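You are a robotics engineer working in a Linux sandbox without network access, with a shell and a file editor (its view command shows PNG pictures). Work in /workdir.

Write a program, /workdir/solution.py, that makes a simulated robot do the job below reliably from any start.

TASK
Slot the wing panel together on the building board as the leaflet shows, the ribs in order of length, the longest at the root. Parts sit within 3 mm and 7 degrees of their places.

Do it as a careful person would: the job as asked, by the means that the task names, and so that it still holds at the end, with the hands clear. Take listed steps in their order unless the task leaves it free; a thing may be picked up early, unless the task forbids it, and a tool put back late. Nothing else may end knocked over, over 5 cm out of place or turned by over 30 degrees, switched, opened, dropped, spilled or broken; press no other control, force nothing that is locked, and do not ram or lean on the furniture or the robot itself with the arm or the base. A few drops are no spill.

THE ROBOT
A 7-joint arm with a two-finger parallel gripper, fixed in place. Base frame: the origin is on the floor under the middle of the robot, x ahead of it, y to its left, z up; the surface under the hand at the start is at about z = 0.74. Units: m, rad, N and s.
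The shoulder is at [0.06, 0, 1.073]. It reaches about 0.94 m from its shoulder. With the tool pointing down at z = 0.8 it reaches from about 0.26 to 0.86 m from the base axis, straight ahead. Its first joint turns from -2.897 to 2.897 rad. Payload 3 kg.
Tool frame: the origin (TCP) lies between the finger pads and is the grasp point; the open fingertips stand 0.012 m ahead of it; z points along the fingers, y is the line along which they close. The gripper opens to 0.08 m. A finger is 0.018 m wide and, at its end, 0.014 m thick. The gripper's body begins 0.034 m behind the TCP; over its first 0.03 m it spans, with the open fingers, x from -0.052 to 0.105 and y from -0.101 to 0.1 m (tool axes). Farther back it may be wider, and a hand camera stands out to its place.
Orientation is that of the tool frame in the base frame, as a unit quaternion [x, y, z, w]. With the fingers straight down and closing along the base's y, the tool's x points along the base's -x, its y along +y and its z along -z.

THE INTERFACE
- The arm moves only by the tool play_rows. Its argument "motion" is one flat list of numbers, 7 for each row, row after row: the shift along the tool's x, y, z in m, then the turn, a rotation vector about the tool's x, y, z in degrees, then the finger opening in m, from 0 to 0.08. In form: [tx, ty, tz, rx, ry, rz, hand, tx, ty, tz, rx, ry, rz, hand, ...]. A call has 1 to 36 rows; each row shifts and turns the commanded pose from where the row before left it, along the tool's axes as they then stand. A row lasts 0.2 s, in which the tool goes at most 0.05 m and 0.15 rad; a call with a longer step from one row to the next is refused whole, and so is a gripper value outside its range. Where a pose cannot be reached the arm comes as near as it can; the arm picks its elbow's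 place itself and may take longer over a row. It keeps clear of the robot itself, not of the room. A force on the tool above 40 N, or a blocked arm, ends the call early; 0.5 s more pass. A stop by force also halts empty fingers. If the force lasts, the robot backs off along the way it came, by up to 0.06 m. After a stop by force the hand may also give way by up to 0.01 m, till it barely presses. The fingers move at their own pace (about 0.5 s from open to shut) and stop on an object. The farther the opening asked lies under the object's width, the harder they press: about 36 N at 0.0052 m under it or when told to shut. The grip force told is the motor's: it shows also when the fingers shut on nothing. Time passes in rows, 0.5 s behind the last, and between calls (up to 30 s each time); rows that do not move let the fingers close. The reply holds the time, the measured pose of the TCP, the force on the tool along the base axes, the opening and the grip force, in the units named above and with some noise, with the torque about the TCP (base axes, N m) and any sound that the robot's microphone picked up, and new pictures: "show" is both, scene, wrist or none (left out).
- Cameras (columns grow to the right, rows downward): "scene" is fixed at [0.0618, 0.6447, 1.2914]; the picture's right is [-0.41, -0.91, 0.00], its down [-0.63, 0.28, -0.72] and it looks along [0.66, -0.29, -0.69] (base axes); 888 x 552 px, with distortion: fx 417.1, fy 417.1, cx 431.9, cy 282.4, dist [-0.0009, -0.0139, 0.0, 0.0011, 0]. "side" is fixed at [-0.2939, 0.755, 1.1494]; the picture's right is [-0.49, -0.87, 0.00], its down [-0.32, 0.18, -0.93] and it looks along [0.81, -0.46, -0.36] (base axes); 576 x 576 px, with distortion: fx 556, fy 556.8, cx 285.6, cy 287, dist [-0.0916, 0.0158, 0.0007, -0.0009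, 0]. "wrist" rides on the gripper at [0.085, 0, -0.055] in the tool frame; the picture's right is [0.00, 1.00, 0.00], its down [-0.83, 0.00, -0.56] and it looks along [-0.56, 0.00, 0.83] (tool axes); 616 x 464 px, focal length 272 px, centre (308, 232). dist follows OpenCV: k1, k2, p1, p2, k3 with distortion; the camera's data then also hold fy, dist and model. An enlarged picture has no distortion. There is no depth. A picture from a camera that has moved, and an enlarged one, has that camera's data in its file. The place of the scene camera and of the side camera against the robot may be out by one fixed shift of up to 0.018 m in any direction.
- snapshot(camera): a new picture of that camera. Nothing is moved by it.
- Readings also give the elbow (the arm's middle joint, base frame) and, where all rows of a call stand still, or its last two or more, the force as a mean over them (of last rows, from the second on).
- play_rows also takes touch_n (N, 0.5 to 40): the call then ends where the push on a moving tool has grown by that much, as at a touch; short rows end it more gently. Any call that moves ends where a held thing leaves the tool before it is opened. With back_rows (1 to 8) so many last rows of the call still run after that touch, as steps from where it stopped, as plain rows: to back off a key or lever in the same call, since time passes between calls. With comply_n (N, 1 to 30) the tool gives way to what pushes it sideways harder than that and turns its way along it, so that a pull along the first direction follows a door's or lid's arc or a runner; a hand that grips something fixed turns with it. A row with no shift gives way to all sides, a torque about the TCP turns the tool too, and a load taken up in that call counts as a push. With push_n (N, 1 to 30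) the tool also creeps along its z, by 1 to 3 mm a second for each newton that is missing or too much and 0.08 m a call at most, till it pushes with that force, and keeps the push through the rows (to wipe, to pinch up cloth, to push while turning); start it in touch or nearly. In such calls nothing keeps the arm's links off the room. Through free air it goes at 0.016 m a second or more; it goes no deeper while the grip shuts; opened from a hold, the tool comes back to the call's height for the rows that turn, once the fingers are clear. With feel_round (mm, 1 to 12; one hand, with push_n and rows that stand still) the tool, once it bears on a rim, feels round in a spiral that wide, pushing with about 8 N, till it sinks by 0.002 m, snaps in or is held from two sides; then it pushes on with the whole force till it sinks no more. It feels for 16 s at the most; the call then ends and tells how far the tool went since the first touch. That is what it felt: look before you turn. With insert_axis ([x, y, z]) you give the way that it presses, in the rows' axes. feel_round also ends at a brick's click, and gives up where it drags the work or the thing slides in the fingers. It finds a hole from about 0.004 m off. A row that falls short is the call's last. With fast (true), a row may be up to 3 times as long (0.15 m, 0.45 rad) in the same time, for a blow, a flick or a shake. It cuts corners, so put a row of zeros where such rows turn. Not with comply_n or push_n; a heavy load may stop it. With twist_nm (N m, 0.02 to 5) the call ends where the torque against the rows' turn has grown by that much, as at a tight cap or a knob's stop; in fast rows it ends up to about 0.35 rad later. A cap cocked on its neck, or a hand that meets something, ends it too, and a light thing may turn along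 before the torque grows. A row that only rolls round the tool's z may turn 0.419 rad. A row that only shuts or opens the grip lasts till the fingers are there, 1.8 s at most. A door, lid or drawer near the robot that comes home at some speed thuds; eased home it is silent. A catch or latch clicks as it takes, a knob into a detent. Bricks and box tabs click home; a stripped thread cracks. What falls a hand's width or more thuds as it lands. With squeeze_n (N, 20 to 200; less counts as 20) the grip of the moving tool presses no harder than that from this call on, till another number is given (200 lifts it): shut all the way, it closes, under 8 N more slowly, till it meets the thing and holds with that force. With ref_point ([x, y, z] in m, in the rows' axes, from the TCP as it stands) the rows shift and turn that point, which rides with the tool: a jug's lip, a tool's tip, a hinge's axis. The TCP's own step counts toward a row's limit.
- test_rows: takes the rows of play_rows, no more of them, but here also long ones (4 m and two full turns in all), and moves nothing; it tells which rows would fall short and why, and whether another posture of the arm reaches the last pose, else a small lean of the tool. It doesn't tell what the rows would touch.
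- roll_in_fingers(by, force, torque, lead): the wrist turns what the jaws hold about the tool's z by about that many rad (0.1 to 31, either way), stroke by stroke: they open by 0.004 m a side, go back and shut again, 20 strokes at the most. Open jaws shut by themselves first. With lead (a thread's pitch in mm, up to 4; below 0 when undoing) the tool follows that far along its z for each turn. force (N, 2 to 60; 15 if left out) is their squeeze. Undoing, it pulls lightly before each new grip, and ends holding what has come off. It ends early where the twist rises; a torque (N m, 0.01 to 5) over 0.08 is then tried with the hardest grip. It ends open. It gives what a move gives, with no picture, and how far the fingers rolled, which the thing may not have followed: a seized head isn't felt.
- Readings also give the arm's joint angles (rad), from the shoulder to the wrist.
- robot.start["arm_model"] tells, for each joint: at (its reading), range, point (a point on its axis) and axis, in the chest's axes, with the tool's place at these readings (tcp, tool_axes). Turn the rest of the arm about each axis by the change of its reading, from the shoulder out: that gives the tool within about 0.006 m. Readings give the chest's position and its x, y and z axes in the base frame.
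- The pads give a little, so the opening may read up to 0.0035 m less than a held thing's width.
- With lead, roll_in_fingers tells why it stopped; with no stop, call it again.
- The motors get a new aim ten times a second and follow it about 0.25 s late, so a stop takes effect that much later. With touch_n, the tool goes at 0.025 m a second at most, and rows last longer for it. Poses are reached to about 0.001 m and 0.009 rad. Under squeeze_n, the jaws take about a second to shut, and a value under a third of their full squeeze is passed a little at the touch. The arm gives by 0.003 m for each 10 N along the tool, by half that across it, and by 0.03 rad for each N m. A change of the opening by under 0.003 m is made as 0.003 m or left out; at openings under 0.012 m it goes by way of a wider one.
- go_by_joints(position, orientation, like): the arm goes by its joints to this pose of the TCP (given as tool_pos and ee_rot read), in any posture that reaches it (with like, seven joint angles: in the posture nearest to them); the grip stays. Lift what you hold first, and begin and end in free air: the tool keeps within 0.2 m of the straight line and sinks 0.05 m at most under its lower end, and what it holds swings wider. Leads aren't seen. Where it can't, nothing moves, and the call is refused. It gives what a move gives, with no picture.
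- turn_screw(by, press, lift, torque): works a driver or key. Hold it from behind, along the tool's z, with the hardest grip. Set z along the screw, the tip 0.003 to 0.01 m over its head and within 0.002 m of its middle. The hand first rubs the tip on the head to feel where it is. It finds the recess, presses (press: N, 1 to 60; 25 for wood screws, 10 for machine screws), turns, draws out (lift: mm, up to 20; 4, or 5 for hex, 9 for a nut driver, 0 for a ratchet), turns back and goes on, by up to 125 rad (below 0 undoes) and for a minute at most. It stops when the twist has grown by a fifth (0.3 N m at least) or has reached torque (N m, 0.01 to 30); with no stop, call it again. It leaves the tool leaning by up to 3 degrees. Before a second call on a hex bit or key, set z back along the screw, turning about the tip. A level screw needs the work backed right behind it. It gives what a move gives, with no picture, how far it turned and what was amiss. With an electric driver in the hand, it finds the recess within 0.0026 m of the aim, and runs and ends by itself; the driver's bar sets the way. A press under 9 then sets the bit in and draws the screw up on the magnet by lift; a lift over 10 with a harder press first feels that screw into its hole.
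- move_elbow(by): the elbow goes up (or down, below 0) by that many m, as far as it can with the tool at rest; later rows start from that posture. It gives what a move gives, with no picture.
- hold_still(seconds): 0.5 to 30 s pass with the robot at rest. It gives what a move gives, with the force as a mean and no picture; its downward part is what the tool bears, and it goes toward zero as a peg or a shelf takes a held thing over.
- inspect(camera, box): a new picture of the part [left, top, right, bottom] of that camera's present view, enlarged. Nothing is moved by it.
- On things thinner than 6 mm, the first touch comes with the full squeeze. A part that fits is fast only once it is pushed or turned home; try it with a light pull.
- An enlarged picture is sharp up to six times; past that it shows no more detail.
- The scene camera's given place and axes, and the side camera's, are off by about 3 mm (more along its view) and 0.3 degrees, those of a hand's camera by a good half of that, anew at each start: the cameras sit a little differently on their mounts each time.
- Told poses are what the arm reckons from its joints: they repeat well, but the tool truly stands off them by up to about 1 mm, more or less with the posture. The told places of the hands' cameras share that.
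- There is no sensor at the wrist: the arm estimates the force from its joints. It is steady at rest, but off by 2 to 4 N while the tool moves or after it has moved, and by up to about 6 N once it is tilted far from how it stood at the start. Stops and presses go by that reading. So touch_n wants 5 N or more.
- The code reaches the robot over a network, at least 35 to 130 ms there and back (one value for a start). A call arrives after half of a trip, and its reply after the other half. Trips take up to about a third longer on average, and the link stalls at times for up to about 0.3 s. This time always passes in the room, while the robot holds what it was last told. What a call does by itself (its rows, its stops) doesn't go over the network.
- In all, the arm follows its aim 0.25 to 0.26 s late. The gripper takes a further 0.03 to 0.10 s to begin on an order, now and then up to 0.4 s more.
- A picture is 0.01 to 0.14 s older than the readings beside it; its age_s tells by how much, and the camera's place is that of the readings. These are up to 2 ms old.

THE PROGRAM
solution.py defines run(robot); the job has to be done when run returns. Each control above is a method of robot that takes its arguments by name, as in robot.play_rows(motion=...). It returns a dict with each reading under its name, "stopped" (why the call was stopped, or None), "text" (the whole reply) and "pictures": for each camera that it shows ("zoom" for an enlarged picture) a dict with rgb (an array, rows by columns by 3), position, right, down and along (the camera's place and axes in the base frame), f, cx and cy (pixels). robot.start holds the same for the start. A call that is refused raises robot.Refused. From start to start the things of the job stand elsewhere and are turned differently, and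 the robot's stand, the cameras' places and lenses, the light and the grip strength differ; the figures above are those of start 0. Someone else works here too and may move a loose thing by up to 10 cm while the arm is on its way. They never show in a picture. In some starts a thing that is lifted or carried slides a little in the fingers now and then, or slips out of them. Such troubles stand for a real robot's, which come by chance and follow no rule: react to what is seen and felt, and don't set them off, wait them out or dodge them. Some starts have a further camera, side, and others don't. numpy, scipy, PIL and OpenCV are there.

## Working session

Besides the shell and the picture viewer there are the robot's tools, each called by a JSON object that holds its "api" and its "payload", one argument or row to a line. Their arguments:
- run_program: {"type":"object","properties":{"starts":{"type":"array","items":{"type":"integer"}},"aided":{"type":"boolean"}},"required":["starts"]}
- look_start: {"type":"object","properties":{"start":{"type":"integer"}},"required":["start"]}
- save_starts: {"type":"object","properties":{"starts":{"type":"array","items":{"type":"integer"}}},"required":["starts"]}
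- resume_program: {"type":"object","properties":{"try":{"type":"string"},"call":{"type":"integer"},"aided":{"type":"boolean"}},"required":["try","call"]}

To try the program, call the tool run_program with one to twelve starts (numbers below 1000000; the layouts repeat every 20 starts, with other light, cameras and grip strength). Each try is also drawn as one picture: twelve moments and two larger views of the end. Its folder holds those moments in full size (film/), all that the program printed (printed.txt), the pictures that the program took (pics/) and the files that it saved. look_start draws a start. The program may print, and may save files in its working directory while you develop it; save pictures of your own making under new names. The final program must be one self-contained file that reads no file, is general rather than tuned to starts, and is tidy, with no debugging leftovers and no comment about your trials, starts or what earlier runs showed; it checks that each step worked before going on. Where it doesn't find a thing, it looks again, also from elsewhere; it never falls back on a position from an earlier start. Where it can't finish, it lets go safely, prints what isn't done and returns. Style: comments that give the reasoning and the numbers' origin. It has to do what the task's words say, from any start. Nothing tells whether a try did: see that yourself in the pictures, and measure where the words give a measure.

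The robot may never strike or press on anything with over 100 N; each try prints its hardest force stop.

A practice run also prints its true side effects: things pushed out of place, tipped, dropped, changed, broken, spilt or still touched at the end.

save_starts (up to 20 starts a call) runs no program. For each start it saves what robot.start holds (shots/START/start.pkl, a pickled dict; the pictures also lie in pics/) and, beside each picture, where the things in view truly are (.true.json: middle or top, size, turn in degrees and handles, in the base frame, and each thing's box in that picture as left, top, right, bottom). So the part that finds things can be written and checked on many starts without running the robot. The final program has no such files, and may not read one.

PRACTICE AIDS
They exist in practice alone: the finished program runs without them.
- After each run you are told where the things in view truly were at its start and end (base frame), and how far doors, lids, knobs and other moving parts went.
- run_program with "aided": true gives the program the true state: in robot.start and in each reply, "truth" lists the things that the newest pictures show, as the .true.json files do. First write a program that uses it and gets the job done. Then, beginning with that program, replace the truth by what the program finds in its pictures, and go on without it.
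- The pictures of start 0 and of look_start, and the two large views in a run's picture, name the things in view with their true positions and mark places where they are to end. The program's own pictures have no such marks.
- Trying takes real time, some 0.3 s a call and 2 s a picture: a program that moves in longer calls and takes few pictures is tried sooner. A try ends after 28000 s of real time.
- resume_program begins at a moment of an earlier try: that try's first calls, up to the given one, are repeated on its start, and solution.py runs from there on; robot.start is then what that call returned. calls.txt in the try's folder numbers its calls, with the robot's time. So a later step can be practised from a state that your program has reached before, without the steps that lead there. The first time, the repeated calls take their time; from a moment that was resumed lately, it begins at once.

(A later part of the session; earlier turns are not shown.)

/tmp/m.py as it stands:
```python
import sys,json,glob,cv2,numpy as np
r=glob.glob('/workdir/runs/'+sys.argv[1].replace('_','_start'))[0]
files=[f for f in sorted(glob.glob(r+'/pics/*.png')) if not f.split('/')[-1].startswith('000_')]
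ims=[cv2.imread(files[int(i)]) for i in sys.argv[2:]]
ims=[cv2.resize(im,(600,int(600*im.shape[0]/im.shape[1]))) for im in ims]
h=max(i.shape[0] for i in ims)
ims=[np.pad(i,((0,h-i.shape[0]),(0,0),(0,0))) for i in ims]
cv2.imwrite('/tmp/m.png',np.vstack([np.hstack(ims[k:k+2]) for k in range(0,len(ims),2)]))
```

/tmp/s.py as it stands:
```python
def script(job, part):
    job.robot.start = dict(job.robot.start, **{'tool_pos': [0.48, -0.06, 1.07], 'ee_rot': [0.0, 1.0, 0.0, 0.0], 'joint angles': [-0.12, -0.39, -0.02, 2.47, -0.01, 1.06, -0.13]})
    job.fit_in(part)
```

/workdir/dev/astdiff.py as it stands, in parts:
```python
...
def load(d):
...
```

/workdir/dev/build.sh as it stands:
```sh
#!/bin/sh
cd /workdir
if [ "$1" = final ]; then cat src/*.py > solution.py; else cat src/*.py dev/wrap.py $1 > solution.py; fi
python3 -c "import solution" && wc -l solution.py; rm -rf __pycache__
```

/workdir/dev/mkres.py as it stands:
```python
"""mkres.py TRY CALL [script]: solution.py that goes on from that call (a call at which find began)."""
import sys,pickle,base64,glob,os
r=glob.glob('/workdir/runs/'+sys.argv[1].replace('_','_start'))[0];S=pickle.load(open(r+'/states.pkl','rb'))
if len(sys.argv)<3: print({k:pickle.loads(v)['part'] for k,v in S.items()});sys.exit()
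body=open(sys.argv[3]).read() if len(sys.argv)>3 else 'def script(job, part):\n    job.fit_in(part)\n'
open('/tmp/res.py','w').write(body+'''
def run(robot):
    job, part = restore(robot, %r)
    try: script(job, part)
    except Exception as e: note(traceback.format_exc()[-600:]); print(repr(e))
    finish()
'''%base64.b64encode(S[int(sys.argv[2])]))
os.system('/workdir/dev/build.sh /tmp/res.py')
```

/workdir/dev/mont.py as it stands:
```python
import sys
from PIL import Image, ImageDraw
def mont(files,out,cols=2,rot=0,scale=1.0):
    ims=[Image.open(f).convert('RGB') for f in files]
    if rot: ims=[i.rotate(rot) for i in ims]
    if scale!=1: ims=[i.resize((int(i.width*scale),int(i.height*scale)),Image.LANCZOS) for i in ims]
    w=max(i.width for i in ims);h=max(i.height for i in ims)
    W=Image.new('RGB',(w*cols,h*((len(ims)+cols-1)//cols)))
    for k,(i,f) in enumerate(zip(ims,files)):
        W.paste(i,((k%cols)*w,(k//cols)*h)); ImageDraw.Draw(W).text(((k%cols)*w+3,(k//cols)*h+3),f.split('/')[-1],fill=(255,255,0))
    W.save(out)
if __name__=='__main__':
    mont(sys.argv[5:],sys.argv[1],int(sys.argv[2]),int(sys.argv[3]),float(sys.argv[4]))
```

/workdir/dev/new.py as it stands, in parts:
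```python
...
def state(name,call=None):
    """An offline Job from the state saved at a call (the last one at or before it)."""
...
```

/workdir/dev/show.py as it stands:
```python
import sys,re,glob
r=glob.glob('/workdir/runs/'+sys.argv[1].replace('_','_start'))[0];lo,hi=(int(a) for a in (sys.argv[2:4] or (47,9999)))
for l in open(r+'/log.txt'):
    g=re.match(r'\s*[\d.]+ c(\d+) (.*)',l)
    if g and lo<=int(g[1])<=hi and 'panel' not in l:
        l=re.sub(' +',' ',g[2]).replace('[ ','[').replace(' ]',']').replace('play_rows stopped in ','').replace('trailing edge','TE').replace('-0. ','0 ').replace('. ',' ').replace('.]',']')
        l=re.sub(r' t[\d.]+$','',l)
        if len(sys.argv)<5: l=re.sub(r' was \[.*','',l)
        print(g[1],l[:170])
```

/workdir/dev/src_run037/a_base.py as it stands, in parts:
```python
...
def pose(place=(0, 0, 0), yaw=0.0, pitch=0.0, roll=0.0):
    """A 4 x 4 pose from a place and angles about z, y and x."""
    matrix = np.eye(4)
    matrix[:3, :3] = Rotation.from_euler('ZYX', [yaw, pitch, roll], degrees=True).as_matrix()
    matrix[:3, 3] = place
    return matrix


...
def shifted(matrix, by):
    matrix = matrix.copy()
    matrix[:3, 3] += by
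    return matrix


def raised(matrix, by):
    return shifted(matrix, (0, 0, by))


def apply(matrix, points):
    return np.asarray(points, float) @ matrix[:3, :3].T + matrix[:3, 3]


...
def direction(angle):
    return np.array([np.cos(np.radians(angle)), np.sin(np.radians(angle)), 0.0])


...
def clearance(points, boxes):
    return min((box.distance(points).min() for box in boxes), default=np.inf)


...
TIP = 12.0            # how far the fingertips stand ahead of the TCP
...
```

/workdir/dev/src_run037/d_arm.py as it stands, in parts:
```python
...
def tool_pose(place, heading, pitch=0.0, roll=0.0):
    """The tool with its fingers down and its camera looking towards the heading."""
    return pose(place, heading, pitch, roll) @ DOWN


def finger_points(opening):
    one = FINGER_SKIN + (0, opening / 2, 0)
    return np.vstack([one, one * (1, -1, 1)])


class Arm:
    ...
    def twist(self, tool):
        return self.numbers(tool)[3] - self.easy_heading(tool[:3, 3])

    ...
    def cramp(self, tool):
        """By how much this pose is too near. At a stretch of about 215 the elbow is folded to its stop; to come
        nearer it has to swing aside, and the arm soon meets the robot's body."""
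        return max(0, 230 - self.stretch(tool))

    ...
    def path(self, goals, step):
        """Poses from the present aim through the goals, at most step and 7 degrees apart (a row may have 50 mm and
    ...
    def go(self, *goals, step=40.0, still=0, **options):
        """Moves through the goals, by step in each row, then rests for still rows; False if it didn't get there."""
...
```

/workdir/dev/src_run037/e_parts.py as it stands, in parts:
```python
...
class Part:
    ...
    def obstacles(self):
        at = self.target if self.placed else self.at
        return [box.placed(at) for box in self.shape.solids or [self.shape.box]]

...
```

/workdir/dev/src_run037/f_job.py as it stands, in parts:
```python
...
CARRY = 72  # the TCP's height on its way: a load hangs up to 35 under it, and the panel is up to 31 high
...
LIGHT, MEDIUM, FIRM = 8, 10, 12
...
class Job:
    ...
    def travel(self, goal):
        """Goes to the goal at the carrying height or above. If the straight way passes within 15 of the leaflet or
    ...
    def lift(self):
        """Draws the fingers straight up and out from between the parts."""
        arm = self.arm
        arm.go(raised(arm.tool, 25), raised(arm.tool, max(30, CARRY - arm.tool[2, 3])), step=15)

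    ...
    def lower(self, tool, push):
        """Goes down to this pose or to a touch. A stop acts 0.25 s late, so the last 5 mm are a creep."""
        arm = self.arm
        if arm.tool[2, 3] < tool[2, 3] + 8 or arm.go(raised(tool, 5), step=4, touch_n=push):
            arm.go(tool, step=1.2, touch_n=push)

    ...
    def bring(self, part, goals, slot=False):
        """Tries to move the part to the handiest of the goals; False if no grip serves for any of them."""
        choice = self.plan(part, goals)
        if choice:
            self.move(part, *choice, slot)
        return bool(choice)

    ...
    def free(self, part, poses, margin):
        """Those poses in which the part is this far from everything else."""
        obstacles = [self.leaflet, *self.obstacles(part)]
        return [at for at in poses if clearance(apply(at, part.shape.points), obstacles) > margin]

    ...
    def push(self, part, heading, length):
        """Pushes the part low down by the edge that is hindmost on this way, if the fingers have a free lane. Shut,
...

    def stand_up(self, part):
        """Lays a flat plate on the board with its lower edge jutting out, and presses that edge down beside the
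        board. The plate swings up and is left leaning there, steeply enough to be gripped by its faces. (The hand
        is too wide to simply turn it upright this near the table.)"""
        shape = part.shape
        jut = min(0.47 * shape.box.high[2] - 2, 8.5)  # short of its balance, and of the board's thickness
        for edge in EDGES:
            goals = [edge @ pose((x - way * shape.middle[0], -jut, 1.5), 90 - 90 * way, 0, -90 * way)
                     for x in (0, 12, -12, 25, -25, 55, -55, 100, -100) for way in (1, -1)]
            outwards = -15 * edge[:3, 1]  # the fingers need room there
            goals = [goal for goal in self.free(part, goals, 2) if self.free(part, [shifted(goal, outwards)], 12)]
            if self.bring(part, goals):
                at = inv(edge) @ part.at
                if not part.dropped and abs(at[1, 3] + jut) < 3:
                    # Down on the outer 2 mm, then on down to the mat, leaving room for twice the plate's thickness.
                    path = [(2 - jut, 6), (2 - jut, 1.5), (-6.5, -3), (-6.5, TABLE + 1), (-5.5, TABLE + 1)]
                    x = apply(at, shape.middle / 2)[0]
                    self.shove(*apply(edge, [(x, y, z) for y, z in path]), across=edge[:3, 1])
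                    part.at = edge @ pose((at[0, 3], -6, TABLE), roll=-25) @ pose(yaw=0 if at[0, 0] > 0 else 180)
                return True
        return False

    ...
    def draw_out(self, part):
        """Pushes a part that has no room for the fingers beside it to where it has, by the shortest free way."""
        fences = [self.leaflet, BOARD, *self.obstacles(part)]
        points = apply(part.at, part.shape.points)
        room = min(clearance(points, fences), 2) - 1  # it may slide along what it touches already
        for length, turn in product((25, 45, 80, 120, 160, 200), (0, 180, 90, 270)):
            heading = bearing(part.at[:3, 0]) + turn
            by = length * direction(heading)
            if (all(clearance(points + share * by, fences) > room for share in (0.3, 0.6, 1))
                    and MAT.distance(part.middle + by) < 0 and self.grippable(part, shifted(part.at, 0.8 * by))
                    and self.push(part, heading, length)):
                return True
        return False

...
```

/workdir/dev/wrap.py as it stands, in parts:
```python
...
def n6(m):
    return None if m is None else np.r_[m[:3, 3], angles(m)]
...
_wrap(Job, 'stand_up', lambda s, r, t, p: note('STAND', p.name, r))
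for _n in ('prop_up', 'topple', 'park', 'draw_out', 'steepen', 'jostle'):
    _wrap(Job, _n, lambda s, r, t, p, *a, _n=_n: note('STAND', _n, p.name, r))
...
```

{"api": "run_program", "payload": {
  "starts": [132,111,113,116,117,119]
}}

```text
start 132: the program ran to its end; ended at 929 s after 318 calls; force stops 3, the hardest at 40 N; side effects: none; picture: runs/038_start132/film.png
truly, at the start (base frame, m): main spar middle [0.523, 0.457, 0.757], turned 0.0 degrees; low spar middle [0.526, 0.419, 0.755], turned -2.0 degrees; trailing edge middle [0.523, 0.314, 0.752], turned 0.0 degrees; leading edge middle [0.526, 0.346, 0.753], turned -1.0 degrees; carbon spar middle [0.523, 0.39, 0.751], turned 0.0 degrees; wing rib middle [0.437, -0.23, 0.759], turned 0.0 degrees; wing rib middle [0.609, -0.21, 0.759], turned 0.0 degrees; wing rib middle [0.43, -0.15, 0.759], turned 0.0 degrees; wing rib middle [0.602, -0.25, 0.759], turned 0.0 degrees; wing rib middle [0.423, -0.27, 0.759], turned 0.0 degrees; wing rib middle [0.42, -0.19, 0.759], turned 0.0 degrees; wing rib middle [0.591, -0.17, 0.759], turned 0.0 degrees; wing servo middle [0.594, 0.099, 0.755], turned -100.0 degrees; wing servo middle [0.611, 0.006, 0.755], turned -93.0 degrees
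truly, at the end (base frame, m): main spar middle [0.423, 0.085, 0.759], turned 90.0 degrees; low spar middle [0.459, 0.085, 0.757], turned 90.0 degrees; trailing edge middle [0.522, 0.085, 0.754], turned 82.0 degrees; leading edge middle [0.526, 0.346, 0.753], turned -1.0 degrees; carbon spar middle [0.523, 0.39, 0.751], turned 0.0 degrees; wing rib middle [0.455, -0.116, 0.747], turned -2.0 degrees; wing rib middle [0.609, -0.21, 0.759], turned 0.0 degrees; wing rib middle [0.623, 0.226, 0.753], turned 90.0 degrees; wing rib middle [0.602, -0.25, 0.759], turned 0.0 degrees; wing rib middle [0.423, -0.27, 0.759], turned 0.0 degrees; wing rib middle [0.42, -0.19, 0.759], turned 0.0 degrees; wing rib middle [0.591, -0.17, 0.759], turned 0.0 degrees; wing servo middle [0.594, 0.099, 0.755], turned -100.0 degrees; wing servo middle [0.611, 0.006, 0.755], turned -93.0 degrees; wing leaflet middle [0.818, 0.083, 0.873], turned -91.0 degrees; blue paint tin middle [0.848, -0.3, 0.767], turned 126.0 degrees
the rib 1 cannot be gripped where it lies
Stopped: the rib 1 cannot be gripped where it lies. Not in place: rib 1, rib 2, rib 3, rib 4, rib 5, rib 6, rib 7, servo 1, servo 2, leading edge, carbon spar

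start 111: the program ran to its end; ended at 975 s after 453 calls; force stops 0; side effects: none; picture: runs/038_start111/film.png
truly, at the start (base frame, m): main spar middle [0.259, 0.693, 0.757], turned 45.0 degrees; low spar middle [0.282, 0.67, 0.755], turned 45.0 degrees; trailing edge middle [0.358, 0.6, 0.752], turned 44.0 degrees; leading edge middle [0.332, 0.62, 0.753], turned 45.0 degrees; carbon spar middle [0.306, 0.646, 0.751], turned 45.0 degrees; wing rib middle [0.684, 0.147, 0.759], turned 45.0 degrees; wing rib middle [0.791, 0.282, 0.759], turned 45.0 degrees; wing rib middle [0.622, 0.198, 0.759], turned 45.0 degrees; wing rib middle [0.814, 0.249, 0.759], turned 45.0 degrees; wing rib middle [0.702, 0.108, 0.759], turned 45.0 degrees; wing rib middle [0.643, 0.162, 0.759], turned 45.0 degrees; wing rib middle [0.75, 0.298, 0.759], turned 45.0 degrees; wing servo middle [0.304, 0.803, 0.755], turned -13.0 degrees; wing servo middle [0.712, 0.447, 0.755], turned 131.0 degrees; wing leaflet middle [0.744, 0.636, 0.873], turned -47.0 degrees
truly, at the end (base frame, m): main spar middle [0.452, 0.359, 0.759], turned 135.0 degrees; low spar middle [0.477, 0.385, 0.757], turned 135.0 degrees; trailing edge middle [0.521, 0.429, 0.754], turned 127.0 degrees; leading edge middle [0.425, 0.333, 0.759], turned 135.0 degrees; carbon spar middle [0.451, 0.36, 0.774], turned 135.0 degrees; wing rib middle [0.369, 0.489, 0.763], turned 45.0 degrees; wing rib middle [0.402, 0.452, 0.763], turned 45.0 degrees; wing rib middle [0.435, 0.414, 0.763], turned 45.0 degrees; wing rib middle [0.468, 0.376, 0.763], turned 46.0 degrees; wing rib middle [0.501, 0.338, 0.763], turned 45.0 degrees; wing rib middle [0.534, 0.3, 0.763], turned 44.0 degrees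; wing rib middle [0.567, 0.262, 0.763], turned 45.0 degrees; wing servo middle [0.41, 0.425, 0.766], turned -45.0 degrees; wing servo middle [0.517, 0.318, 0.766], turned -45.0 degrees; wing leaflet middle [0.744, 0.636, 0.873], turned -47.0 degrees

start 113: the program ran to its end; ended at 1617 s after 742 calls; force stops 0; side effects: none; picture: runs/038_start113/film.png
truly, at the start (base frame, m): main spar middle [0.158, 0.697, 0.749], turned 47.0 degrees; low spar middle [0.176, 0.634, 0.755], turned 45.0 degrees; trailing edge middle [0.252, 0.55, 0.752], turned 46.0 degrees; leading edge middle [0.227, 0.583, 0.753], turned 46.0 degrees; carbon spar middle [0.2, 0.61, 0.751], turned 45.0 degrees; wing rib middle [0.578, 0.111, 0.759], turned 45.0 degrees; wing rib middle [0.685, 0.247, 0.759], turned 45.0 degrees; wing rib middle [0.53, 0.151, 0.759], turned 42.0 degrees; wing rib middle [0.708, 0.213, 0.759], turned 45.0 degrees; wing rib middle [0.596, 0.073, 0.759], turned 45.0 degrees; wing rib middle [0.537, 0.127, 0.759], turned 45.0 degrees; wing rib middle [0.644, 0.263, 0.759], turned 45.0 degrees; wing servo middle [0.448, 0.49, 0.755], turned 1.0 degrees; wing servo middle [0.372, 0.557, 0.755], turned 16.0 degrees; white propeller middle [-0.09, 0.596, 0.747], turned -45.0 degrees; orange propeller middle [-0.057, 0.629, 0.747], turned -45.0 degrees
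truly, at the end (base frame, m): main spar middle [0.345, 0.323, 0.759], turned 135.0 degrees; low spar middle [0.371, 0.349, 0.757], turned 135.0 degrees; trailing edge middle [0.415, 0.394, 0.754], turned 127.0 degrees; leading edge middle [0.319, 0.297, 0.759], turned 135.0 degrees; carbon spar middle [0.345, 0.324, 0.774], turned 135.0 degrees; wing rib middle [0.263, 0.454, 0.763], turned 45.0 degrees; wing rib middle [0.296, 0.416, 0.763], turned 45.0 degrees; wing rib middle [0.329, 0.378, 0.763], turned 45.0 degrees; wing rib middle [0.362, 0.34, 0.763], turned 45.0 degrees; wing rib middle [0.394, 0.302, 0.763], turned 45.0 degrees; wing rib middle [0.427, 0.264, 0.763], turned 45.0 degrees; wing rib middle [0.46, 0.226, 0.763], turned 45.0 degrees; wing servo middle [0.305, 0.389, 0.766], turned -45.0 degrees; wing servo middle [0.411, 0.283, 0.766], turned -45.0 degrees; wing leaflet middle [0.593, 0.631, 0.873], turned -49.0 degrees

start 116: the program ran to its end; ended at 978 s after 458 calls; force stops 0; side effects: none; picture: runs/038_start116/film.png
truly, at the start (base frame, m): main spar middle [0.188, 0.622, 0.757], turned 45.0 degrees; low spar middle [0.245, 0.621, 0.755], turned 45.0 degrees; trailing edge middle [0.29, 0.526, 0.752], turned 42.0 degrees; leading edge middle [0.261, 0.549, 0.753], turned 45.0 degrees; carbon spar middle [0.235, 0.575, 0.751], turned 45.0 degrees; wing rib middle [0.613, 0.076, 0.759], turned 45.0 degrees; wing rib middle [0.72, 0.211, 0.759], turned 45.0 degrees; wing rib middle [0.552, 0.127, 0.759], turned 45.0 degrees; wing rib middle [0.744, 0.178, 0.759], turned 45.0 degrees; wing rib middle [0.632, 0.038, 0.759], turned 45.0 degrees; wing rib middle [0.573, 0.092, 0.759], turned 45.0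 degrees; wing rib middle [0.68, 0.227, 0.759], turned 45.0 degrees; wing servo middle [0.556, 0.392, 0.755], turned -59.0 degrees; wing servo middle [0.536, 0.46, 0.755], turned -66.0 degrees; battery deck middle [0.136, 0.674, 0.748], turned -45.0 degrees; white propeller middle [0.043, 0.658, 0.747], turned -45.0 degrees
truly, at the end (base frame, m): main spar middle [0.38, 0.289, 0.759], turned 135.0 degrees; low spar middle [0.406, 0.314, 0.757], turned 135.0 degrees; trailing edge middle [0.45, 0.358, 0.754], turned 127.0 degrees; leading edge middle [0.354, 0.263, 0.759], turned 135.0 degrees; carbon spar middle [0.38, 0.289, 0.774], turned 135.0 degrees; wing rib middle [0.299, 0.419, 0.763], turned 45.0 degrees; wing rib middle [0.331, 0.381, 0.763], turned 45.0 degrees; wing rib middle [0.364, 0.343, 0.763], turned 45.0 degrees; wing rib middle [0.397, 0.305, 0.763], turned 45.0 degrees; wing rib middle [0.43, 0.268, 0.763], turned 46.0 degrees; wing rib middle [0.463, 0.23, 0.763], turned 45.0 degrees; wing rib middle [0.496, 0.192, 0.763], turned 45.0 degrees; wing servo middle [0.446, 0.249, 0.766], turned -45.0 degrees; wing servo middle [0.34, 0.355, 0.766], turned -45.0 degrees; wing leaflet middle [0.682, 0.545, 0.873], turned -48.0 degrees

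start 117: the program ran to its end; ended at 2141 s after 705 calls; force stops 0; side effects: none; picture: runs/038_start117/film.png
truly, at the start (base frame, m): main spar middle [0.223, 0.658, 0.757], turned 45.0 degrees; low spar middle [0.25, 0.624, 0.755], turned 45.0 degrees; trailing edge middle [0.306, 0.533, 0.752], turned 49.0 degrees; leading edge middle [0.296, 0.585, 0.753], turned 45.0 degrees; carbon spar middle [0.271, 0.61, 0.751], turned 45.0 degrees; wing rib middle [0.649, 0.111, 0.759], turned 45.0 degrees; wing rib middle [0.756, 0.247, 0.759], turned 45.0 degrees; wing rib middle [0.587, 0.163, 0.759], turned 45.0 degrees; wing rib middle [0.779, 0.213, 0.759], turned 45.0 degrees; wing rib middle [0.667, 0.073, 0.759], turned 45.0 degrees; wing rib middle [0.608, 0.127, 0.759], turned 45.0 degrees; wing rib middle [0.715, 0.263, 0.759], turned 45.0 degrees; wing servo middle [0.529, 0.469, 0.755], turned -125.0 degrees; wing servo middle [0.833, 0.19, 0.755], turned -60.0 degrees; wing leaflet middle [0.666, 0.571, 0.873], turned -45.0 degrees
truly, at the end (base frame, m): main spar middle [0.416, 0.323, 0.759], turned 135.0 degrees; low spar middle [0.441, 0.349, 0.757], turned 135.0 degrees; trailing edge middle [0.486, 0.394, 0.754], turned 127.0 degrees; leading edge middle [0.39, 0.298, 0.759], turned 135.0 degrees; carbon spar middle [0.417, 0.323, 0.774], turned 135.0 degrees; wing rib middle [0.334, 0.454, 0.763], turned 45.0 degrees; wing rib middle [0.367, 0.416, 0.763], turned 45.0 degrees; wing rib middle [0.4, 0.378, 0.763], turned 45.0 degrees; wing rib middle [0.433, 0.34, 0.763], turned 45.0 degrees; wing rib middle [0.466, 0.303, 0.763], turned 45.0 degrees; wing rib middle [0.499, 0.265, 0.763], turned 45.0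 degrees; wing rib middle [0.532, 0.227, 0.763], turned 45.0 degrees; wing servo middle [0.482, 0.283, 0.766], turned -45.0 degrees; wing servo middle [0.376, 0.389, 0.766], turned -45.0 degrees; wing leaflet middle [0.666, 0.571, 0.873], turned -45.0 degrees; battery deck middle [0.172, 0.709, 0.748], turned -45.0 degrees

start 119: the program ran to its end; ended at 1001 s after 464 calls; force stops 1, the hardest at 40 N; side effects: none; picture: runs/038_start119/film.png
truly, at the start (base frame, m): main spar middle [0.17, 0.757, 0.754], turned 48.0 degrees; low spar middle [0.176, 0.705, 0.755], turned 45.0 degrees; trailing edge middle [0.228, 0.595, 0.752], turned 41.0 degrees; leading edge middle [0.226, 0.655, 0.753], turned 45.0 degrees; carbon spar middle [0.2, 0.681, 0.751], turned 45.0 degrees; wing rib middle [0.578, 0.182, 0.759], turned 45.0 degrees; wing rib middle [0.685, 0.317, 0.759], turned 45.0 degrees; wing rib middle [0.523, 0.211, 0.759], turned 45.0 degrees; wing rib middle [0.708, 0.284, 0.759], turned 45.0 degrees; wing rib middle [0.596, 0.144, 0.759], turned 45.0 degrees; wing rib middle [0.537, 0.198, 0.759], turned 45.0 degrees; wing rib middle [0.644, 0.333, 0.759], turned 45.0 degrees; wing servo middle [0.435, 0.585, 0.755], turned 107.0 degrees; wing servo middle [0.526, 0.504, 0.755], turned 18.0 degrees; white propeller middle [-0.09, 0.667, 0.747], turned -45.0 degrees
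truly, at the end (base frame, m): main spar middle [0.345, 0.395, 0.759], turned -45.0 degrees; low spar middle [0.371, 0.42, 0.757], turned 135.0 degrees; trailing edge middle [0.415, 0.465, 0.754], turned 127.0 degrees; leading edge middle [0.319, 0.369, 0.759], turned 135.0 degrees; carbon spar middle [0.346, 0.395, 0.774], turned 135.0 degrees; wing rib middle [0.263, 0.525, 0.763], turned 45.0 degrees; wing rib middle [0.296, 0.487, 0.763], turned 46.0 degrees; wing rib middle [0.33, 0.449, 0.763], turned 44.0 degrees; wing rib middle [0.362, 0.412, 0.763], turned 45.0 degrees; wing rib middle [0.395, 0.374, 0.763], turned 45.0 degrees; wing rib middle [0.428, 0.336, 0.763], turned 44.0 degrees; wing rib middle [0.461, 0.298, 0.763], turned 45.0 degrees; wing servo middle [0.412, 0.354, 0.766], turned -45.0 degrees; wing servo middle [0.305, 0.46, 0.766], turned -45.0 degrees; wing leaflet middle [0.652, 0.639, 0.873], turned -48.0 degrees; battery deck middle [0.101, 0.78, 0.748], turned -45.0 degrees
```

```bash
cd /workdir; grep -c DROP runs/038*/log.txt; grep -H "FAILED\|CHECKFAIL\|Traceback\|its limit\|short by" runs/038*/log.txt | cut -c1-200 | head -20
```

```text
runs/038_start111/log.txt:2
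runs/038_start113/log.txt:8
runs/038_start116/log.txt:2
runs/038_start117/log.txt:5
runs/038_start119/log.txt:2
runs/038_start132/log.txt:1
runs/038_start119/log.txt: 141.6 c61    STOP play_rows stopped in row 1: the force on the tool passed its limit at 40 N (the readings are from after the stop) [-0.1 98.5 12.5] [-0.1 -1.2  2.6] w19.9
runs/038_start132/log.txt: 759.6 c259    STOP play_rows stopped in row 6: the force on the tool passed its limit at 40 N (the readings are from after the stop) [225.6  -9.6   9.4] [ 1.1 -0.6  1.8] w0.
runs/038_start132/log.txt: 859.8 c293    STOP play_rows stopped in row 1: the force on the tool passed its limit at 40 N (the readings are from after the stop) [174.7 -32.4  29.6] [-0.1 -0.3  2. ] w0.
runs/038_start132/log.txt: 894.0 c306    STOP play_rows stopped in row 6: the force on the tool passed its limit at 40 N (the readings are from after the stop) [175.   32.5  23.9] [-1.3 -1.   1. ] w0.
runs/038_start132/log.txt: 926.1 c317 FAILED the rib 1 cannot be gripped where it lies
```

```bash
cd /workdir && python3 dev/show.py 038_132 100 400 | cut -c1-130 | awk '/DROP/{f=1} f' | grep -v "plan None" | head -70; python3 dev/show.py 038_119 52 75 | cut -c1-150; python3 - <<'E'
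import json
L=json.load(open('/workdir/runs/038_start132/log.json'))
print([(i,l['call']) for i,l in enumerate(L) if l['tag'].startswith('look_closely:rib 1')])
E
```

```text
127 DROP at [82.8 7.8 72.5]
133 WIDE rib 1 [82.8 24.5] 55 0
143 close rib 1 False 0 None
143 WIDE rib 1 [82.8 24.5] 110 0
148 WIDE rib 1 [0 40] 190.0 0
154 WIDE rib 1 [0 -95] 200.0 0
167 close rib 1 False 67 [-68.8 275.5 -11.2 -180 -0.2 61.4] 67 67 66
167 close rib 1 False 67 [-68.8 275.5 -11.2 -180 -0.2 61.4] 67 67 66
167 WIDE rib 1 [0 215] 200.0 67
177 close rib 1 True 117 [212.3 -2.7 -8.5 87.9 0 -65.1] 117 74 5 61
177 WIDE rib 1 [315 -10] 120.0 117
177 STAND park rib 1 False
179  stop row 4: touch [228.6 54.6 26.2] [-1.1 0.6 4.8] w0.0
180  shove [219.4 54.9 -9] [201 55.6 -9]
180 STAND steepen rib 1 True
191 close rib 1 True 118 [212.2 -2.7 -8.8 87.9 0 -65.2] 118 73 5 57
191 WIDE rib 1 [188 32.6] 55 118
191 STAND park rib 1 False
193  stop row 6: touch [229.9 86.7 11.5] [-0.5 -0.7 1] w0.0
194  shove [220.5 86.8 -9] [202.1 87.5 -9]
194 STAND steepen rib 1 True
205 close rib 1 True 119 [212.5 -2.7 -9 87.9 0.1 -65.3] 119 73 5 59
205 WIDE rib 1 [187.8 32.5] 55 119
205 STAND park rib 1 False
207  stop row 6: touch [231.8 117.6 7.7] [0.5 0 2.4] w0.0
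208  shove [221.8 118.9 -9] [203.4 119.5 -9]
208 STAND steepen rib 1 True
218 close rib 1 True 117 [212.4 -2.6 -8.8 87.9 0 -65.3] 117 70 3 62
218 WIDE rib 1 [188 32.6] 55 117
218 STAND park rib 1 False
218 STAND steepen rib 1 False
218 STAND park rib 1 False
223 close rib 3 True 116 [235 -21.3 -4.4 90.1 0 0.2] 116 62 4 62 2
223  plan [18 0 23 0 0 0] 3 [-112.7 200 -10 180 0 0]
227  pick [235 -21.5 -4.3 90.1 0 -0] w2.7 [0.4 0.3 -0.1]
235 STAND park rib 3 True
240 close rib 3 True 105 [-113.3 200.3 -10.7 180 -0.1 -0.2] 105
246 close rib 1 True 119 [212.4 -2.7 -9 88 0 -65.2] 119 74 5 61
246 STAND park rib 1 False
248  stop row 5: touch [227.2 22.7 16] [0.4 0.6 0.7] w0.0
249  shove [218.2 22.9 -9] [199.8 23.6 -9]
249 STAND steepen rib 1 True
257 close rib 1 True 117 [212.4 -2.6 -8.9 87.9 0 -65.2] 117 75 5 60
257 WIDE rib 1 [187.9 32.6] 55 117
257 STAND park rib 1 False
259  STOP row 6: the force on the tool passed its limit at 40 N (the readings are from after the stop) [225.6 -9.6 9.4] [1.1 -0.6 
260  shove [217.1 -8.9 -9] [198.7 -8.3 -9]
260 STAND steepen rib 1 True
268 close rib 1 True 118 [212.3 -2.6 -8.9 87.9 0 -65.2] 118 73 5 58
268 WIDE rib 1 [188 32.7] 55 118
268 STAND park rib 1 False
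270  stop row 6: touch [225.2 -41.5 15.9] [0.3 -0.5 0.2] w0.0
271  shove [215.9 -40.9 -9] [197.5 -40.3 -9]
271 STAND steepen rib 1 True
279 close rib 1 True 118 [212.3 -2.6 -9.1 88 0 -65.2] 118 75 5 58
279 WIDE rib 1 [187.9 32.7] 55 118
279 STAND park rib 1 False
279 STAND steepen rib 1 False
279 STAND park rib 1 False
279 STAND draw_out rib 1 False
281  stop row 6: touch [174.6 1 24] [-1.3 -0.9 2.2] w0.0
282  shove [183.4 0.7 0.8] [206.4 0.7 0.8]
282 STAND jostle rib 1 True
290 close rib 1 True 119 [212.3 -2.7 -9.2 87.9 0 -65.1] 119 75 5 60
290 WIDE rib 1 [219.3 32.2] 55 119
290 STAND park rib 1 False
290 STAND steepen rib 1 False
290 STAND park rib 1 False
290 STAND draw_out rib 1 False
292  stop row 5: touch [174.2 -32.4 28.8] [-0.9 1 0] w0.0
53  pick [-224.4 59.2 -1.2 86.5 0.1 1.1] w14.9 [-0.5 -0.5 -0.2]
58  stop row 5: touch [0.5 99.2 13.5] [-1.2 -0.8 1.1] w14.9
59  seat [-0.3 0.2 0.8] [0.8 0.3 5.9]
61  STOP row 1: the force on the tool passed its limit at 40 N (the readings are from after the stop) [-0.1 98.5 12.5] [-0.1 -1.2 2.6] w19.9
69 close TE True 109 [-0.4 99 0 172 0.1 -0.3] 109 96 96
69 DONE TE
75 close brown spar True 95 [-379.2 132.2 -4.4 93.2 1.6 0.5] 95 80 67
75  plan [-25 0 17 0 0 0] 3 [0 0 0 180 0 0]
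[(34, 117), (35, 120), (41, 141), (42, 143), (49, 161), (50, 163), (51, 165), (52, 167), (55, 175), (56, 177), (59, 189), (60, 191), (63, 203), (64, 205), (67, 216), (68, 218), (74, 243), (75, 246), (78, 255), (79, 257), (82, 266), (83, 268), (86, 277), (87, 279), (90, 288), (91, 290), (94, 301), (95, 304), (98, 314), (99, 317)]
```

```bash
cd /workdir && python3 /tmp/m.py 038_132 55 56 74 75; sed -n 1,3p runs/038_start119/calls.txt | cut -c1-200;  sed -n 57,63p runs/038_start119/calls.txt | cut -c1-200
```

```text
1 4.3 s play_rows
2 4.4 s snapshot
3 7.7 s play_rows
57 137.5 s play_rows
58 139.5 s play_rows
59 140.7 s play_rows
60 141.6 s play_rows
61 142.5 s play_rows
62 143.7 s play_rows
63 145.3 s play_rows
```

View /tmp/m.png

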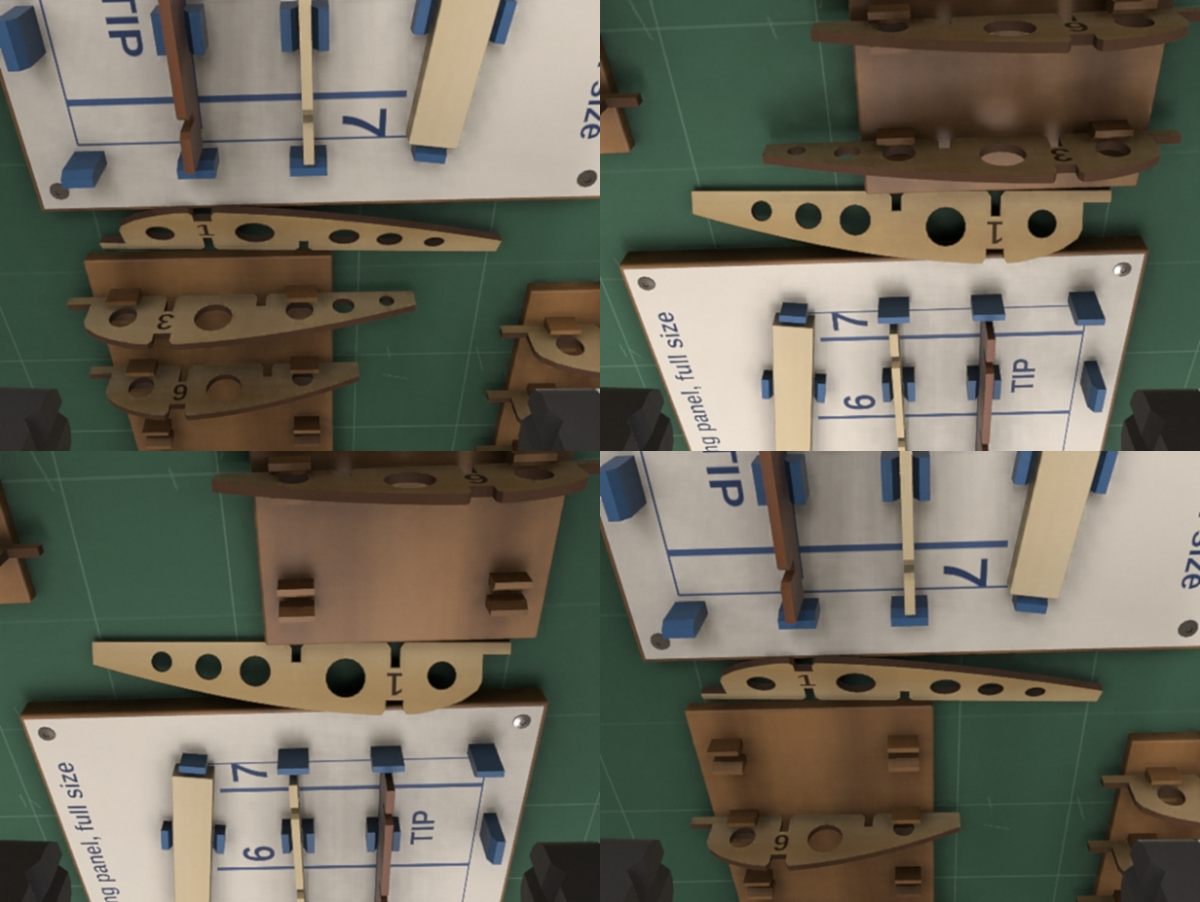

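```bash
cd /workdir && python3 - <<'E'
from dev.ed import sub
sub('f','''    def stand_up(self, part):
''','''    def drag(self, part, heading, length):
        """Presses the shut fingertips lightly on the part's highest point, if there is room, and draws it along."""
        arm = self.arm
        points = apply(part.at, part.shape.points)
        top = points[points[:, 2].argmax()] + (0, 0, TIP)
        tool = min((tool_pose(top, heading + turn) for turn in (90, 270)), key=lambda tool: abs(arm.twist(tool)))
        by = length * direction(heading)
        lane = np.vstack([apply(shifted(tool, share * by), finger_points(0)) for share in np.linspace(0, 1, 15)])
        if clearance(lane, [self.leaflet, *self.obstacles(part)]) < 0.5:
            return False
        arm.opening = 0
        if self.travel(raised(tool, 35)):
            self.lower(raised(tool, -4), LIGHT)
            arm.go(shifted(arm.tool, by), step=5, push_n=6)
            part.at, part.dropped = shifted(part.at, by), True
        self.lift()
        return True

    def stand_up(self, part):
''')
sub('f','''        """Pushes a part that has no room for the fingers beside it to where it has, by the shortest free way."""
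''','''        """Takes a part that has no room for the fingers beside it to where it has, by the shortest free way: by a
        push or, if the fingers don't get behind it, by dragging."""
''')
sub('f','''        for length, turn in product((25, 45, 80, 120, 160, 200), (0, 180, 90, 270)):
''','''        for shift, length, turn in product((self.push, self.drag), (25, 45, 80, 120, 160, 200), (0, 180, 90, 270)):
''')
sub('f','''                    and self.push(part, heading, length)):
''','''                    and shift(part, heading, length)):
''')
sub('/workdir/dev/wrap.py',"'steepen', 'jostle')","'steepen', 'jostle', 'drag')")
E
python3 dev/mkres.py 038_132; printf 'def script(job, part):\n    part.taken = True\n    job.fit_in(part)\n' > /tmp/s.py; cat > /tmp/t.py <<'E'
import sys;sys.path[:0]=['/workdir/dev']
from new import *
J,part=state('038_132',275);part.at=pose((212.3,-2.6,-9.1),88,0,-65.2)
for q in J.parts: print(q.name,n6(q.at),q.placed,end='; ')
J.push=lambda p,h,l: print('push',h,l)
J.drag=lambda p,h,l: print('drag',h,l)
J.draw_out(part)
E
python3 /tmp/t.py
```

```text
{44: 'trailing edge', 62: 'trailing edge', 66: 'brown spar', 86: 'brown spar', 91: 'pale spar', 109: 'pale spar', 114: 'rib 1', 129: 'rib 1', 180: 'rib 1', 194: 'rib 1', 208: 'rib 1', 218: 'rib 3', 235: 'rib 3', 240: 'rib 1', 249: 'rib 1', 260: 'rib 1', 271: 'rib 1', 282: 'rib 1', 293: 'rib 1', 307: 'rib 1'}
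trailing edge [  0.1  99.1  -0.5 172.   -0.   -0.7] True; brown spar [  -0.2    0.1   -0.9 -179.9   -0.    -0.7] True; pale spar [  -0.4   36.    -0.5 -179.8    0.    -0.3] True; rib 1 [212.3  -2.6  -9.1  88.   -0.  -65.2] False; rib 2 [294.9 155.3  -4.8  90.   -0.1   0.2] False; rib 3 [-113.3  200.3  -10.7  180.    -0.1   -0.2] False; rib 4 [334.9 155.2  -4.6  90.    0.1   0.4] False; rib 5 [355.1 -19.7  -4.8  90.    0.    0.2] False; rib 6 [274.9 -19.7  -4.8  90.    0.    0.3] False; rib 7 [254.8 155.2  -4.7  90.   -0.    0.4] False; servo 1 [-14.8 170.6 -10.2  80.    0.6   0.9] False; servo 2 [ 79.6 188.8 -10.4  87.1  -0.4  -0.7] False; leading edge [-261.4  102.6   -2.5   89.    -0.1    2.2] False; carbon spar [-305.2   99.8   -2.4   89.7   -0.3    4.6] False; push 358.0 25
push 268.0 80
push 358.0 80
push 268.0 120
push 88.0 160
push 268.0 160
drag 358.0 25
drag 268.0 80
drag 358.0 80
drag 268.0 120
drag 88.0 160
drag 268.0 160
```

```bash
cd /workdir && python3 - <<'E'
from dev.ed import sub
sub('f','''        push or, if the fingers don't get behind it, by dragging."""
''','''        push or, if the fingers don't get behind it, by dragging it lengthwise."""
''')
sub('f','''        for shift, length, turn in product((self.push, self.drag), (25, 45, 80, 120, 160, 200), (0, 180, 90, 270)):
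''','''        lengths = (25, 45, 80, 120, 160, 200)
        ways = [*product([self.push], lengths, (0, 180, 90, 270)), *product([self.drag], lengths, (0, 180))]
        for shift, length, turn in ways:
''')
E
python3 dev/mkres.py 038_132 180 /tmp/s.py
```

```text
1834 solution.py
```

{"api": "resume_program", "payload": {
  "try": "038_start132",
  "call": 180
}}

```text
start 132: the program ran to its end; ended at 1621 s after 415 calls; force stops 7, the hardest at 40 N; side effects: none; picture: runs/039_start132/film.png
truly, at the start (base frame, m): main spar middle [0.523, 0.457, 0.757], turned 0.0 degrees; low spar middle [0.526, 0.419, 0.755], turned -2.0 degrees; trailing edge middle [0.523, 0.314, 0.752], turned 0.0 degrees; leading edge middle [0.526, 0.346, 0.753], turned -1.0 degrees; carbon spar middle [0.523, 0.39, 0.751], turned 0.0 degrees; wing rib middle [0.437, -0.23, 0.759], turned 0.0 degrees; wing rib middle [0.609, -0.21, 0.759], turned 0.0 degrees; wing rib middle [0.43, -0.15, 0.759], turned 0.0 degrees; wing rib middle [0.602, -0.25, 0.759], turned 0.0 degrees; wing rib middle [0.423, -0.27, 0.759], turned 0.0 degrees; wing rib middle [0.42, -0.19, 0.759], turned 0.0 degrees; wing rib middle [0.591, -0.17, 0.759], turned 0.0 degrees; wing servo middle [0.594, 0.099, 0.755], turned -100.0 degrees; wing servo middle [0.611, 0.006, 0.755], turned -93.0 degrees
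truly, at the end (base frame, m): main spar middle [0.423, 0.086, 0.759], turned 90.0 degrees; low spar middle [0.459, 0.085, 0.757], turned 90.0 degrees; trailing edge middle [0.522, 0.085, 0.754], turned 82.0 degrees; leading edge middle [0.526, 0.346, 0.753], turned -1.0 degrees; carbon spar middle [0.523, 0.39, 0.751], turned 0.0 degrees; wing rib middle [0.315, -0.097, 0.741], turned -133.0 degrees; wing rib middle [0.609, -0.21, 0.759], turned 0.0 degrees; wing rib middle [0.622, 0.225, 0.753], turned 90.0 degrees; wing rib middle [0.602, -0.25, 0.759], turned 0.0 degrees; wing rib middle [0.423, -0.27, 0.759], turned 0.0 degrees; wing rib middle [0.42, -0.19, 0.759], turned 0.0 degrees; wing rib middle [0.591, -0.17, 0.759], turned 0.0 degrees; wing servo middle [0.623, 0.084, 0.755], turned -90.0 degrees; wing servo middle [0.623, 0.015, 0.755], turned -90.0 degrees; wing leaflet middle [0.818, 0.083, 0.873], turned -91.0 degrees; blue paint tin middle [0.848, -0.3, 0.767], turned 126.0 degrees
Unfinished('the rib 1 does not go into its place')
```

```bash
cd /workdir && python3 dev/show.py 039_132 0 999 | cut -c1-120 | grep -v "plan None\|WIDE\|False$" | head -70
```

```text
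11 close rib 1 True 118 [212.5 -2.6 -8.7 87.9 0 -65.1] 118 73 5 59
13  stop row 3: touch [229.6 50.2 26.7] [0.4 0.9 3.8] w0.0
14  shove [219.4 50.9 -9] [201 51.6 -9]
14 STAND steepen rib 1 True
25 close rib 1 True 118 [212.3 -2.6 -8.7 87.9 0 -65.2] 118 74 5 57
27  stop row 6: touch [229.5 82.6 13.3] [-1.8 0.5 3.2] w0.0
28  shove [220.4 83 -9] [201.9 83.6 -9]
28 STAND steepen rib 1 True
38 close rib 1 True 118 [212.3 -2.7 -8.9 87.9 0 -65.1] 118 74 5 59
40  stop row 6: touch [230.5 113.9 8] [-0.5 1.1 1.9] w0.0
41  shove [221.6 114.9 -9] [203.2 115.5 -9]
41 STAND steepen rib 1 True
52 close rib 1 True 118 [212.3 -2.7 -8.9 87.9 0 -65.1] 118 74 5 59
57 close rib 3 True 114 [234.8 -21.6 -4.3 89.9 0 0.3] 114 61 4 60 2
57  plan [18 0 23 0 0 0] 3 [-112.7 200 -10 180 0 0]
62  pick [235.1 -21.6 -4.5 89.9 0 -0.1] w2.7 [-0.1 0 -0.3]
70 STAND park rib 3 True
75 close rib 3 True 108 [-113 199.8 -10.6 -180 0 -0.1] 108 51
79 close rib 1 True 118 [212.3 -2.5 -8.9 87.9 0 -65.1] 118 74 5 74 5
81  stop row 5: touch [226.9 18.6 16] [0.9 0.3 1.4] w0.0
82  shove [218 19.1 -9] [199.6 19.7 -9]
82 STAND steepen rib 1 True
90 close rib 1 True 117 [212.3 -2.7 -8.8 87.9 0.1 -65.2] 117 75 5 58
92  STOP row 6: the force on the tool passed its limit at 40 N (the readings are from after the stop) [225.7 -13 8.1] [0
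93  shove [216.9 -13.1 -9] [198.4 -12.4 -9]
93 STAND steepen rib 1 True
101 close rib 1 True 118 [212.3 -2.7 -8.8 87.9 0.1 -65.2] 118 74 5 64
103  STOP row 5: the force on the tool passed its limit at 40 N (the readings are from after the stop) [225.4 -44.8 16.2
104  shove [215.7 -45.1 -9] [197.3 -44.4 -9]
104 STAND steepen rib 1 True
112 close rib 1 True 117 [212.3 -2.6 -9 87.9 0 -65.2] 117 74 5 58
115  stop row 4: touch [189.1 4.6 15.3] [1.3 0.6 1.7] w0.0
117 STAND drag rib 1 True
117 STAND draw_out rib 1 True
127 close rib 1 True 118 [216.4 -58.9 -2.9 88.1 0 -81.7] 118 60 5 58
127  plan [-12.3 -11.6 13.3 8 0 90] 26.5 [-105.7 -106.5 -8.5 180 0 -90]
132  pick [216.5 -60.1 -0.6 88.2 0.3 -81.7] w25.3 [-1.6 -1 -4.7]
140 STAND park rib 1 True
146 close rib 1 True 121 [-106.4 -105.2 -9.4 179.3 0 -90.1] 121 58 55
146  plan [0 -10.5 13.5 0 0 90] 27 [20.6 -68 1.5 0 0 -90]
150  stop row 3: touch [-106.1 -118.7 1.8] [-0.5 0 0.5] w33.1
151  pick [-105.4 -105 -7.7 179.2 0 -90] w26.0 [-0.5 -0.2 -0.9]
160  TEXT out of reach, approached as far as the arm can: row 15 (row 15: joint 4 at its end (1 is at the shoulder); sho
161  shove [38.4 -66 6] [38.4 -65 -9]
161 STAND rib 1 True
168 close rib 1 True 123 [22.1 -68.2 1.2 -0.4 0.1 -90.5] 123 78 77
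173  shove [-23.9 -64.9 0.7] [6.1 -65.1 0.7]
173 STAND draw_out rib 1 True
183 close rib 1 True 122 [47 -67.7 0.7 1.3 0 -90.6] 122 64 62
183  plan [55.1 -12.4 11.6 -165 0 -90] 23.17525442658312 [20.6 -68 1.5 0 0 -90]
187  stop row 3: touch [101.7 -54.7 13.9] [-0.6 0.3 1.2] w29.1
188  STOP row 1: the force on the tool passed its limit at 40 N (the readings are from after the stop) [102.3 -55.6 16.9
189  PICKFAIL [46.7 -67.5 1.5 1.3 0.3 -90.7] w0.0 [0.7 -0.9 3.4]
196  shove [63.8 -66 6] [63.8 -65 -9]
196 STAND rib 1 True
203 close rib 1 True 122 [43.3 -55.6 1.1 -10.4 -0.1 -90.8] 122 59
203  plan [55.1 -12.4 11.6 -165 0 -90] 23.17525442658312 [20.6 -68 1.5 0 0 -90]
208  stop row 3: touch [100.4 -54.3 14] [0 -1 1.1] w29.6
209  STOP row 2: the force on the tool passed its limit at 40 N (the readings are from after the stop) [100.3 -54.3 16.8
210  PICKFAIL [43.2 -55.5 1.6 -10.5 0.3 -90.8] w0.0 [0.8 -0.2 3.3]
212 STAND rib 1 True
217 close rib 1 True 122 [43.5 -53.1 1 -9.8 0 -90.9] 122 62 57
217  plan [55.1 -12.4 11.6 -165 0 -90] 23.17525442658312 [20.6 -68 1.5 0 0 -90]
222  stop row 2: touch [99.7 -50.6 13.9] [0.5 0.5 1.9] w29.1
223  STOP row 1: the force on the tool passed its limit at 40 N (the readings are from after the stop) [99.3 -51.8 16.8]
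224  PICKFAIL [43.3 -52.8 1.3 -9.9 0.3 -91] w0.0 [-0.3 -1.1 3.6]
226 STAND rib 1 True
231 close rib 1 True 120 [42.7 -48.6 0.7 -15.8 0 -91.1] 120 61 59
231  plan [55.1 -12.4 11.6 -165 0 -90] 23.17525442658312 [20.6 -68 1.5 0 0 -90]
234  stop row 6: touch [98.9 -52.3 14] [-2.7 0.8 2] w29.3
```

```bash
cd /workdir && python3 - <<'E'
from dev.ed import sub
sub('f','''            outwards = -15 * edge[:3, 1]  # the fingers need room there
            goals = [goal for goal in self.free(part, goals, 2) if self.free(part, [shifted(goal, outwards)], 12)]
            if self.bring(part, goals):
''','''            outwards = -15 * edge[:3, 1]  # the fingers need room there, and the arm has to get above it
            goals = [goal for goal in self.free(part, goals, 2) if self.free(part, [shifted(goal, outwards)], 12)
                     and not self.arm.cramp(tool_pose(apply(goal, shape.middle / 2) + outwards + (0, 0, CARRY), 0))]
            if self.bring(part, goals):
''')
E
python3 dev/mkres.py 039_132
```

```text
{0: 'rib 1', 14: 'rib 1', 28: 'rib 1', 41: 'rib 1', 52: 'rib 3', 70: 'rib 3', 75: 'rib 1', 82: 'rib 1', 93: 'rib 1', 104: 'rib 1', 117: 'rib 1', 140: 'rib 1', 161: 'rib 1', 173: 'rib 1', 196: 'rib 1', 212: 'rib 1', 226: 'rib 1', 240: 'rib 1', 246: 'servo 1', 263: 'servo 1', 268: 'rib 1', 282: 'rib 1', 289: 'rib 1', 308: 'rib 1', 325: 'rib 1', 343: 'rib 1', 360: 'rib 1', 379: 'rib 1', 392: 'servo 2', 410: 'servo 2'}
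```

```bash
cd /workdir && python3 dev/mkres.py 039_132 117 /tmp/s.py
```

```text
1835 solution.py
```

{"api": "resume_program", "payload": {
  "try": "039_start132",
  "call": 117
}}

```text
start 132: the program ran to its end; ended at 358 s after 33 calls; force stops 1, the hardest at 40 N; side effects: none; picture: runs/040_start132/film.png
truly, at the start (base frame, m): main spar middle [0.523, 0.457, 0.757], turned 0.0 degrees; low spar middle [0.526, 0.419, 0.755], turned -2.0 degrees; trailing edge middle [0.523, 0.314, 0.752], turned 0.0 degrees; leading edge middle [0.526, 0.346, 0.753], turned -1.0 degrees; carbon spar middle [0.523, 0.39, 0.751], turned 0.0 degrees; wing rib middle [0.437, -0.23, 0.759], turned 0.0 degrees; wing rib middle [0.609, -0.21, 0.759], turned 0.0 degrees; wing rib middle [0.43, -0.15, 0.759], turned 0.0 degrees; wing rib middle [0.602, -0.25, 0.759], turned 0.0 degrees; wing rib middle [0.423, -0.27, 0.759], turned 0.0 degrees; wing rib middle [0.42, -0.19, 0.759], turned 0.0 degrees; wing rib middle [0.591, -0.17, 0.759], turned 0.0 degrees; wing servo middle [0.594, 0.099, 0.755], turned -100.0 degrees; wing servo middle [0.611, 0.006, 0.755], turned -93.0 degrees
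truly, at the end (base frame, m): main spar middle [0.423, 0.085, 0.759], turned 90.0 degrees; low spar middle [0.459, 0.085, 0.757], turned 90.0 degrees; trailing edge middle [0.522, 0.085, 0.754], turned 82.0 degrees; leading edge middle [0.526, 0.346, 0.753], turned -1.0 degrees; carbon spar middle [0.523, 0.39, 0.751], turned 0.0 degrees; wing rib middle [0.458, 0.235, 0.763], turned 0.0 degrees; wing rib middle [0.609, -0.21, 0.759], turned 0.0 degrees; wing rib middle [0.43, -0.15, 0.759], turned 0.0 degrees; wing rib middle [0.602, -0.25, 0.759], turned 0.0 degrees; wing rib middle [0.423, -0.27, 0.759], turned 0.0 degrees; wing rib middle [0.42, -0.19, 0.759], turned 0.0 degrees; wing rib middle [0.591, -0.17, 0.759], turned 0.0 degrees; wing servo middle [0.594, 0.099, 0.755], turned -100.0 degrees; wing servo middle [0.611, 0.006, 0.755], turned -93.0 degrees; battery deck middle [0.523, 0.53, 0.748], turned -90.0 degrees; wing leaflet middle [0.818, 0.083, 0.873], turned -91.0 degrees
```

```bash
cd /workdir && python3 dev/show.py 040_132 0 999 | cut -c1-120 | grep -v "plan None\|WIDE\|False$" | head -40
```

```text
1  STOP row 4: the force on the tool passed its limit at 40 N (the readings are from after the stop) [425.9 56.1 162] [-
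16 close rib 1 True 113 [314.8 -19.7 -4.4 90 0.1 0.4] 113 59 57
16  plan [18 0 23 0 0 0] 3 [-150 0.2 0 90 0 0]
20  pick [315.2 -20 -4.3 89.9 0.1 -0.2] w2.7 [0 0.2 -0.1]
25  seat [0.1 0.2 -0.2] [-0.9 -1.3 4]
33 close rib 1 True 113 [-150.1 0.8 -0.3 89.9 0 0.2] 113 57
33 END cpu 38
```

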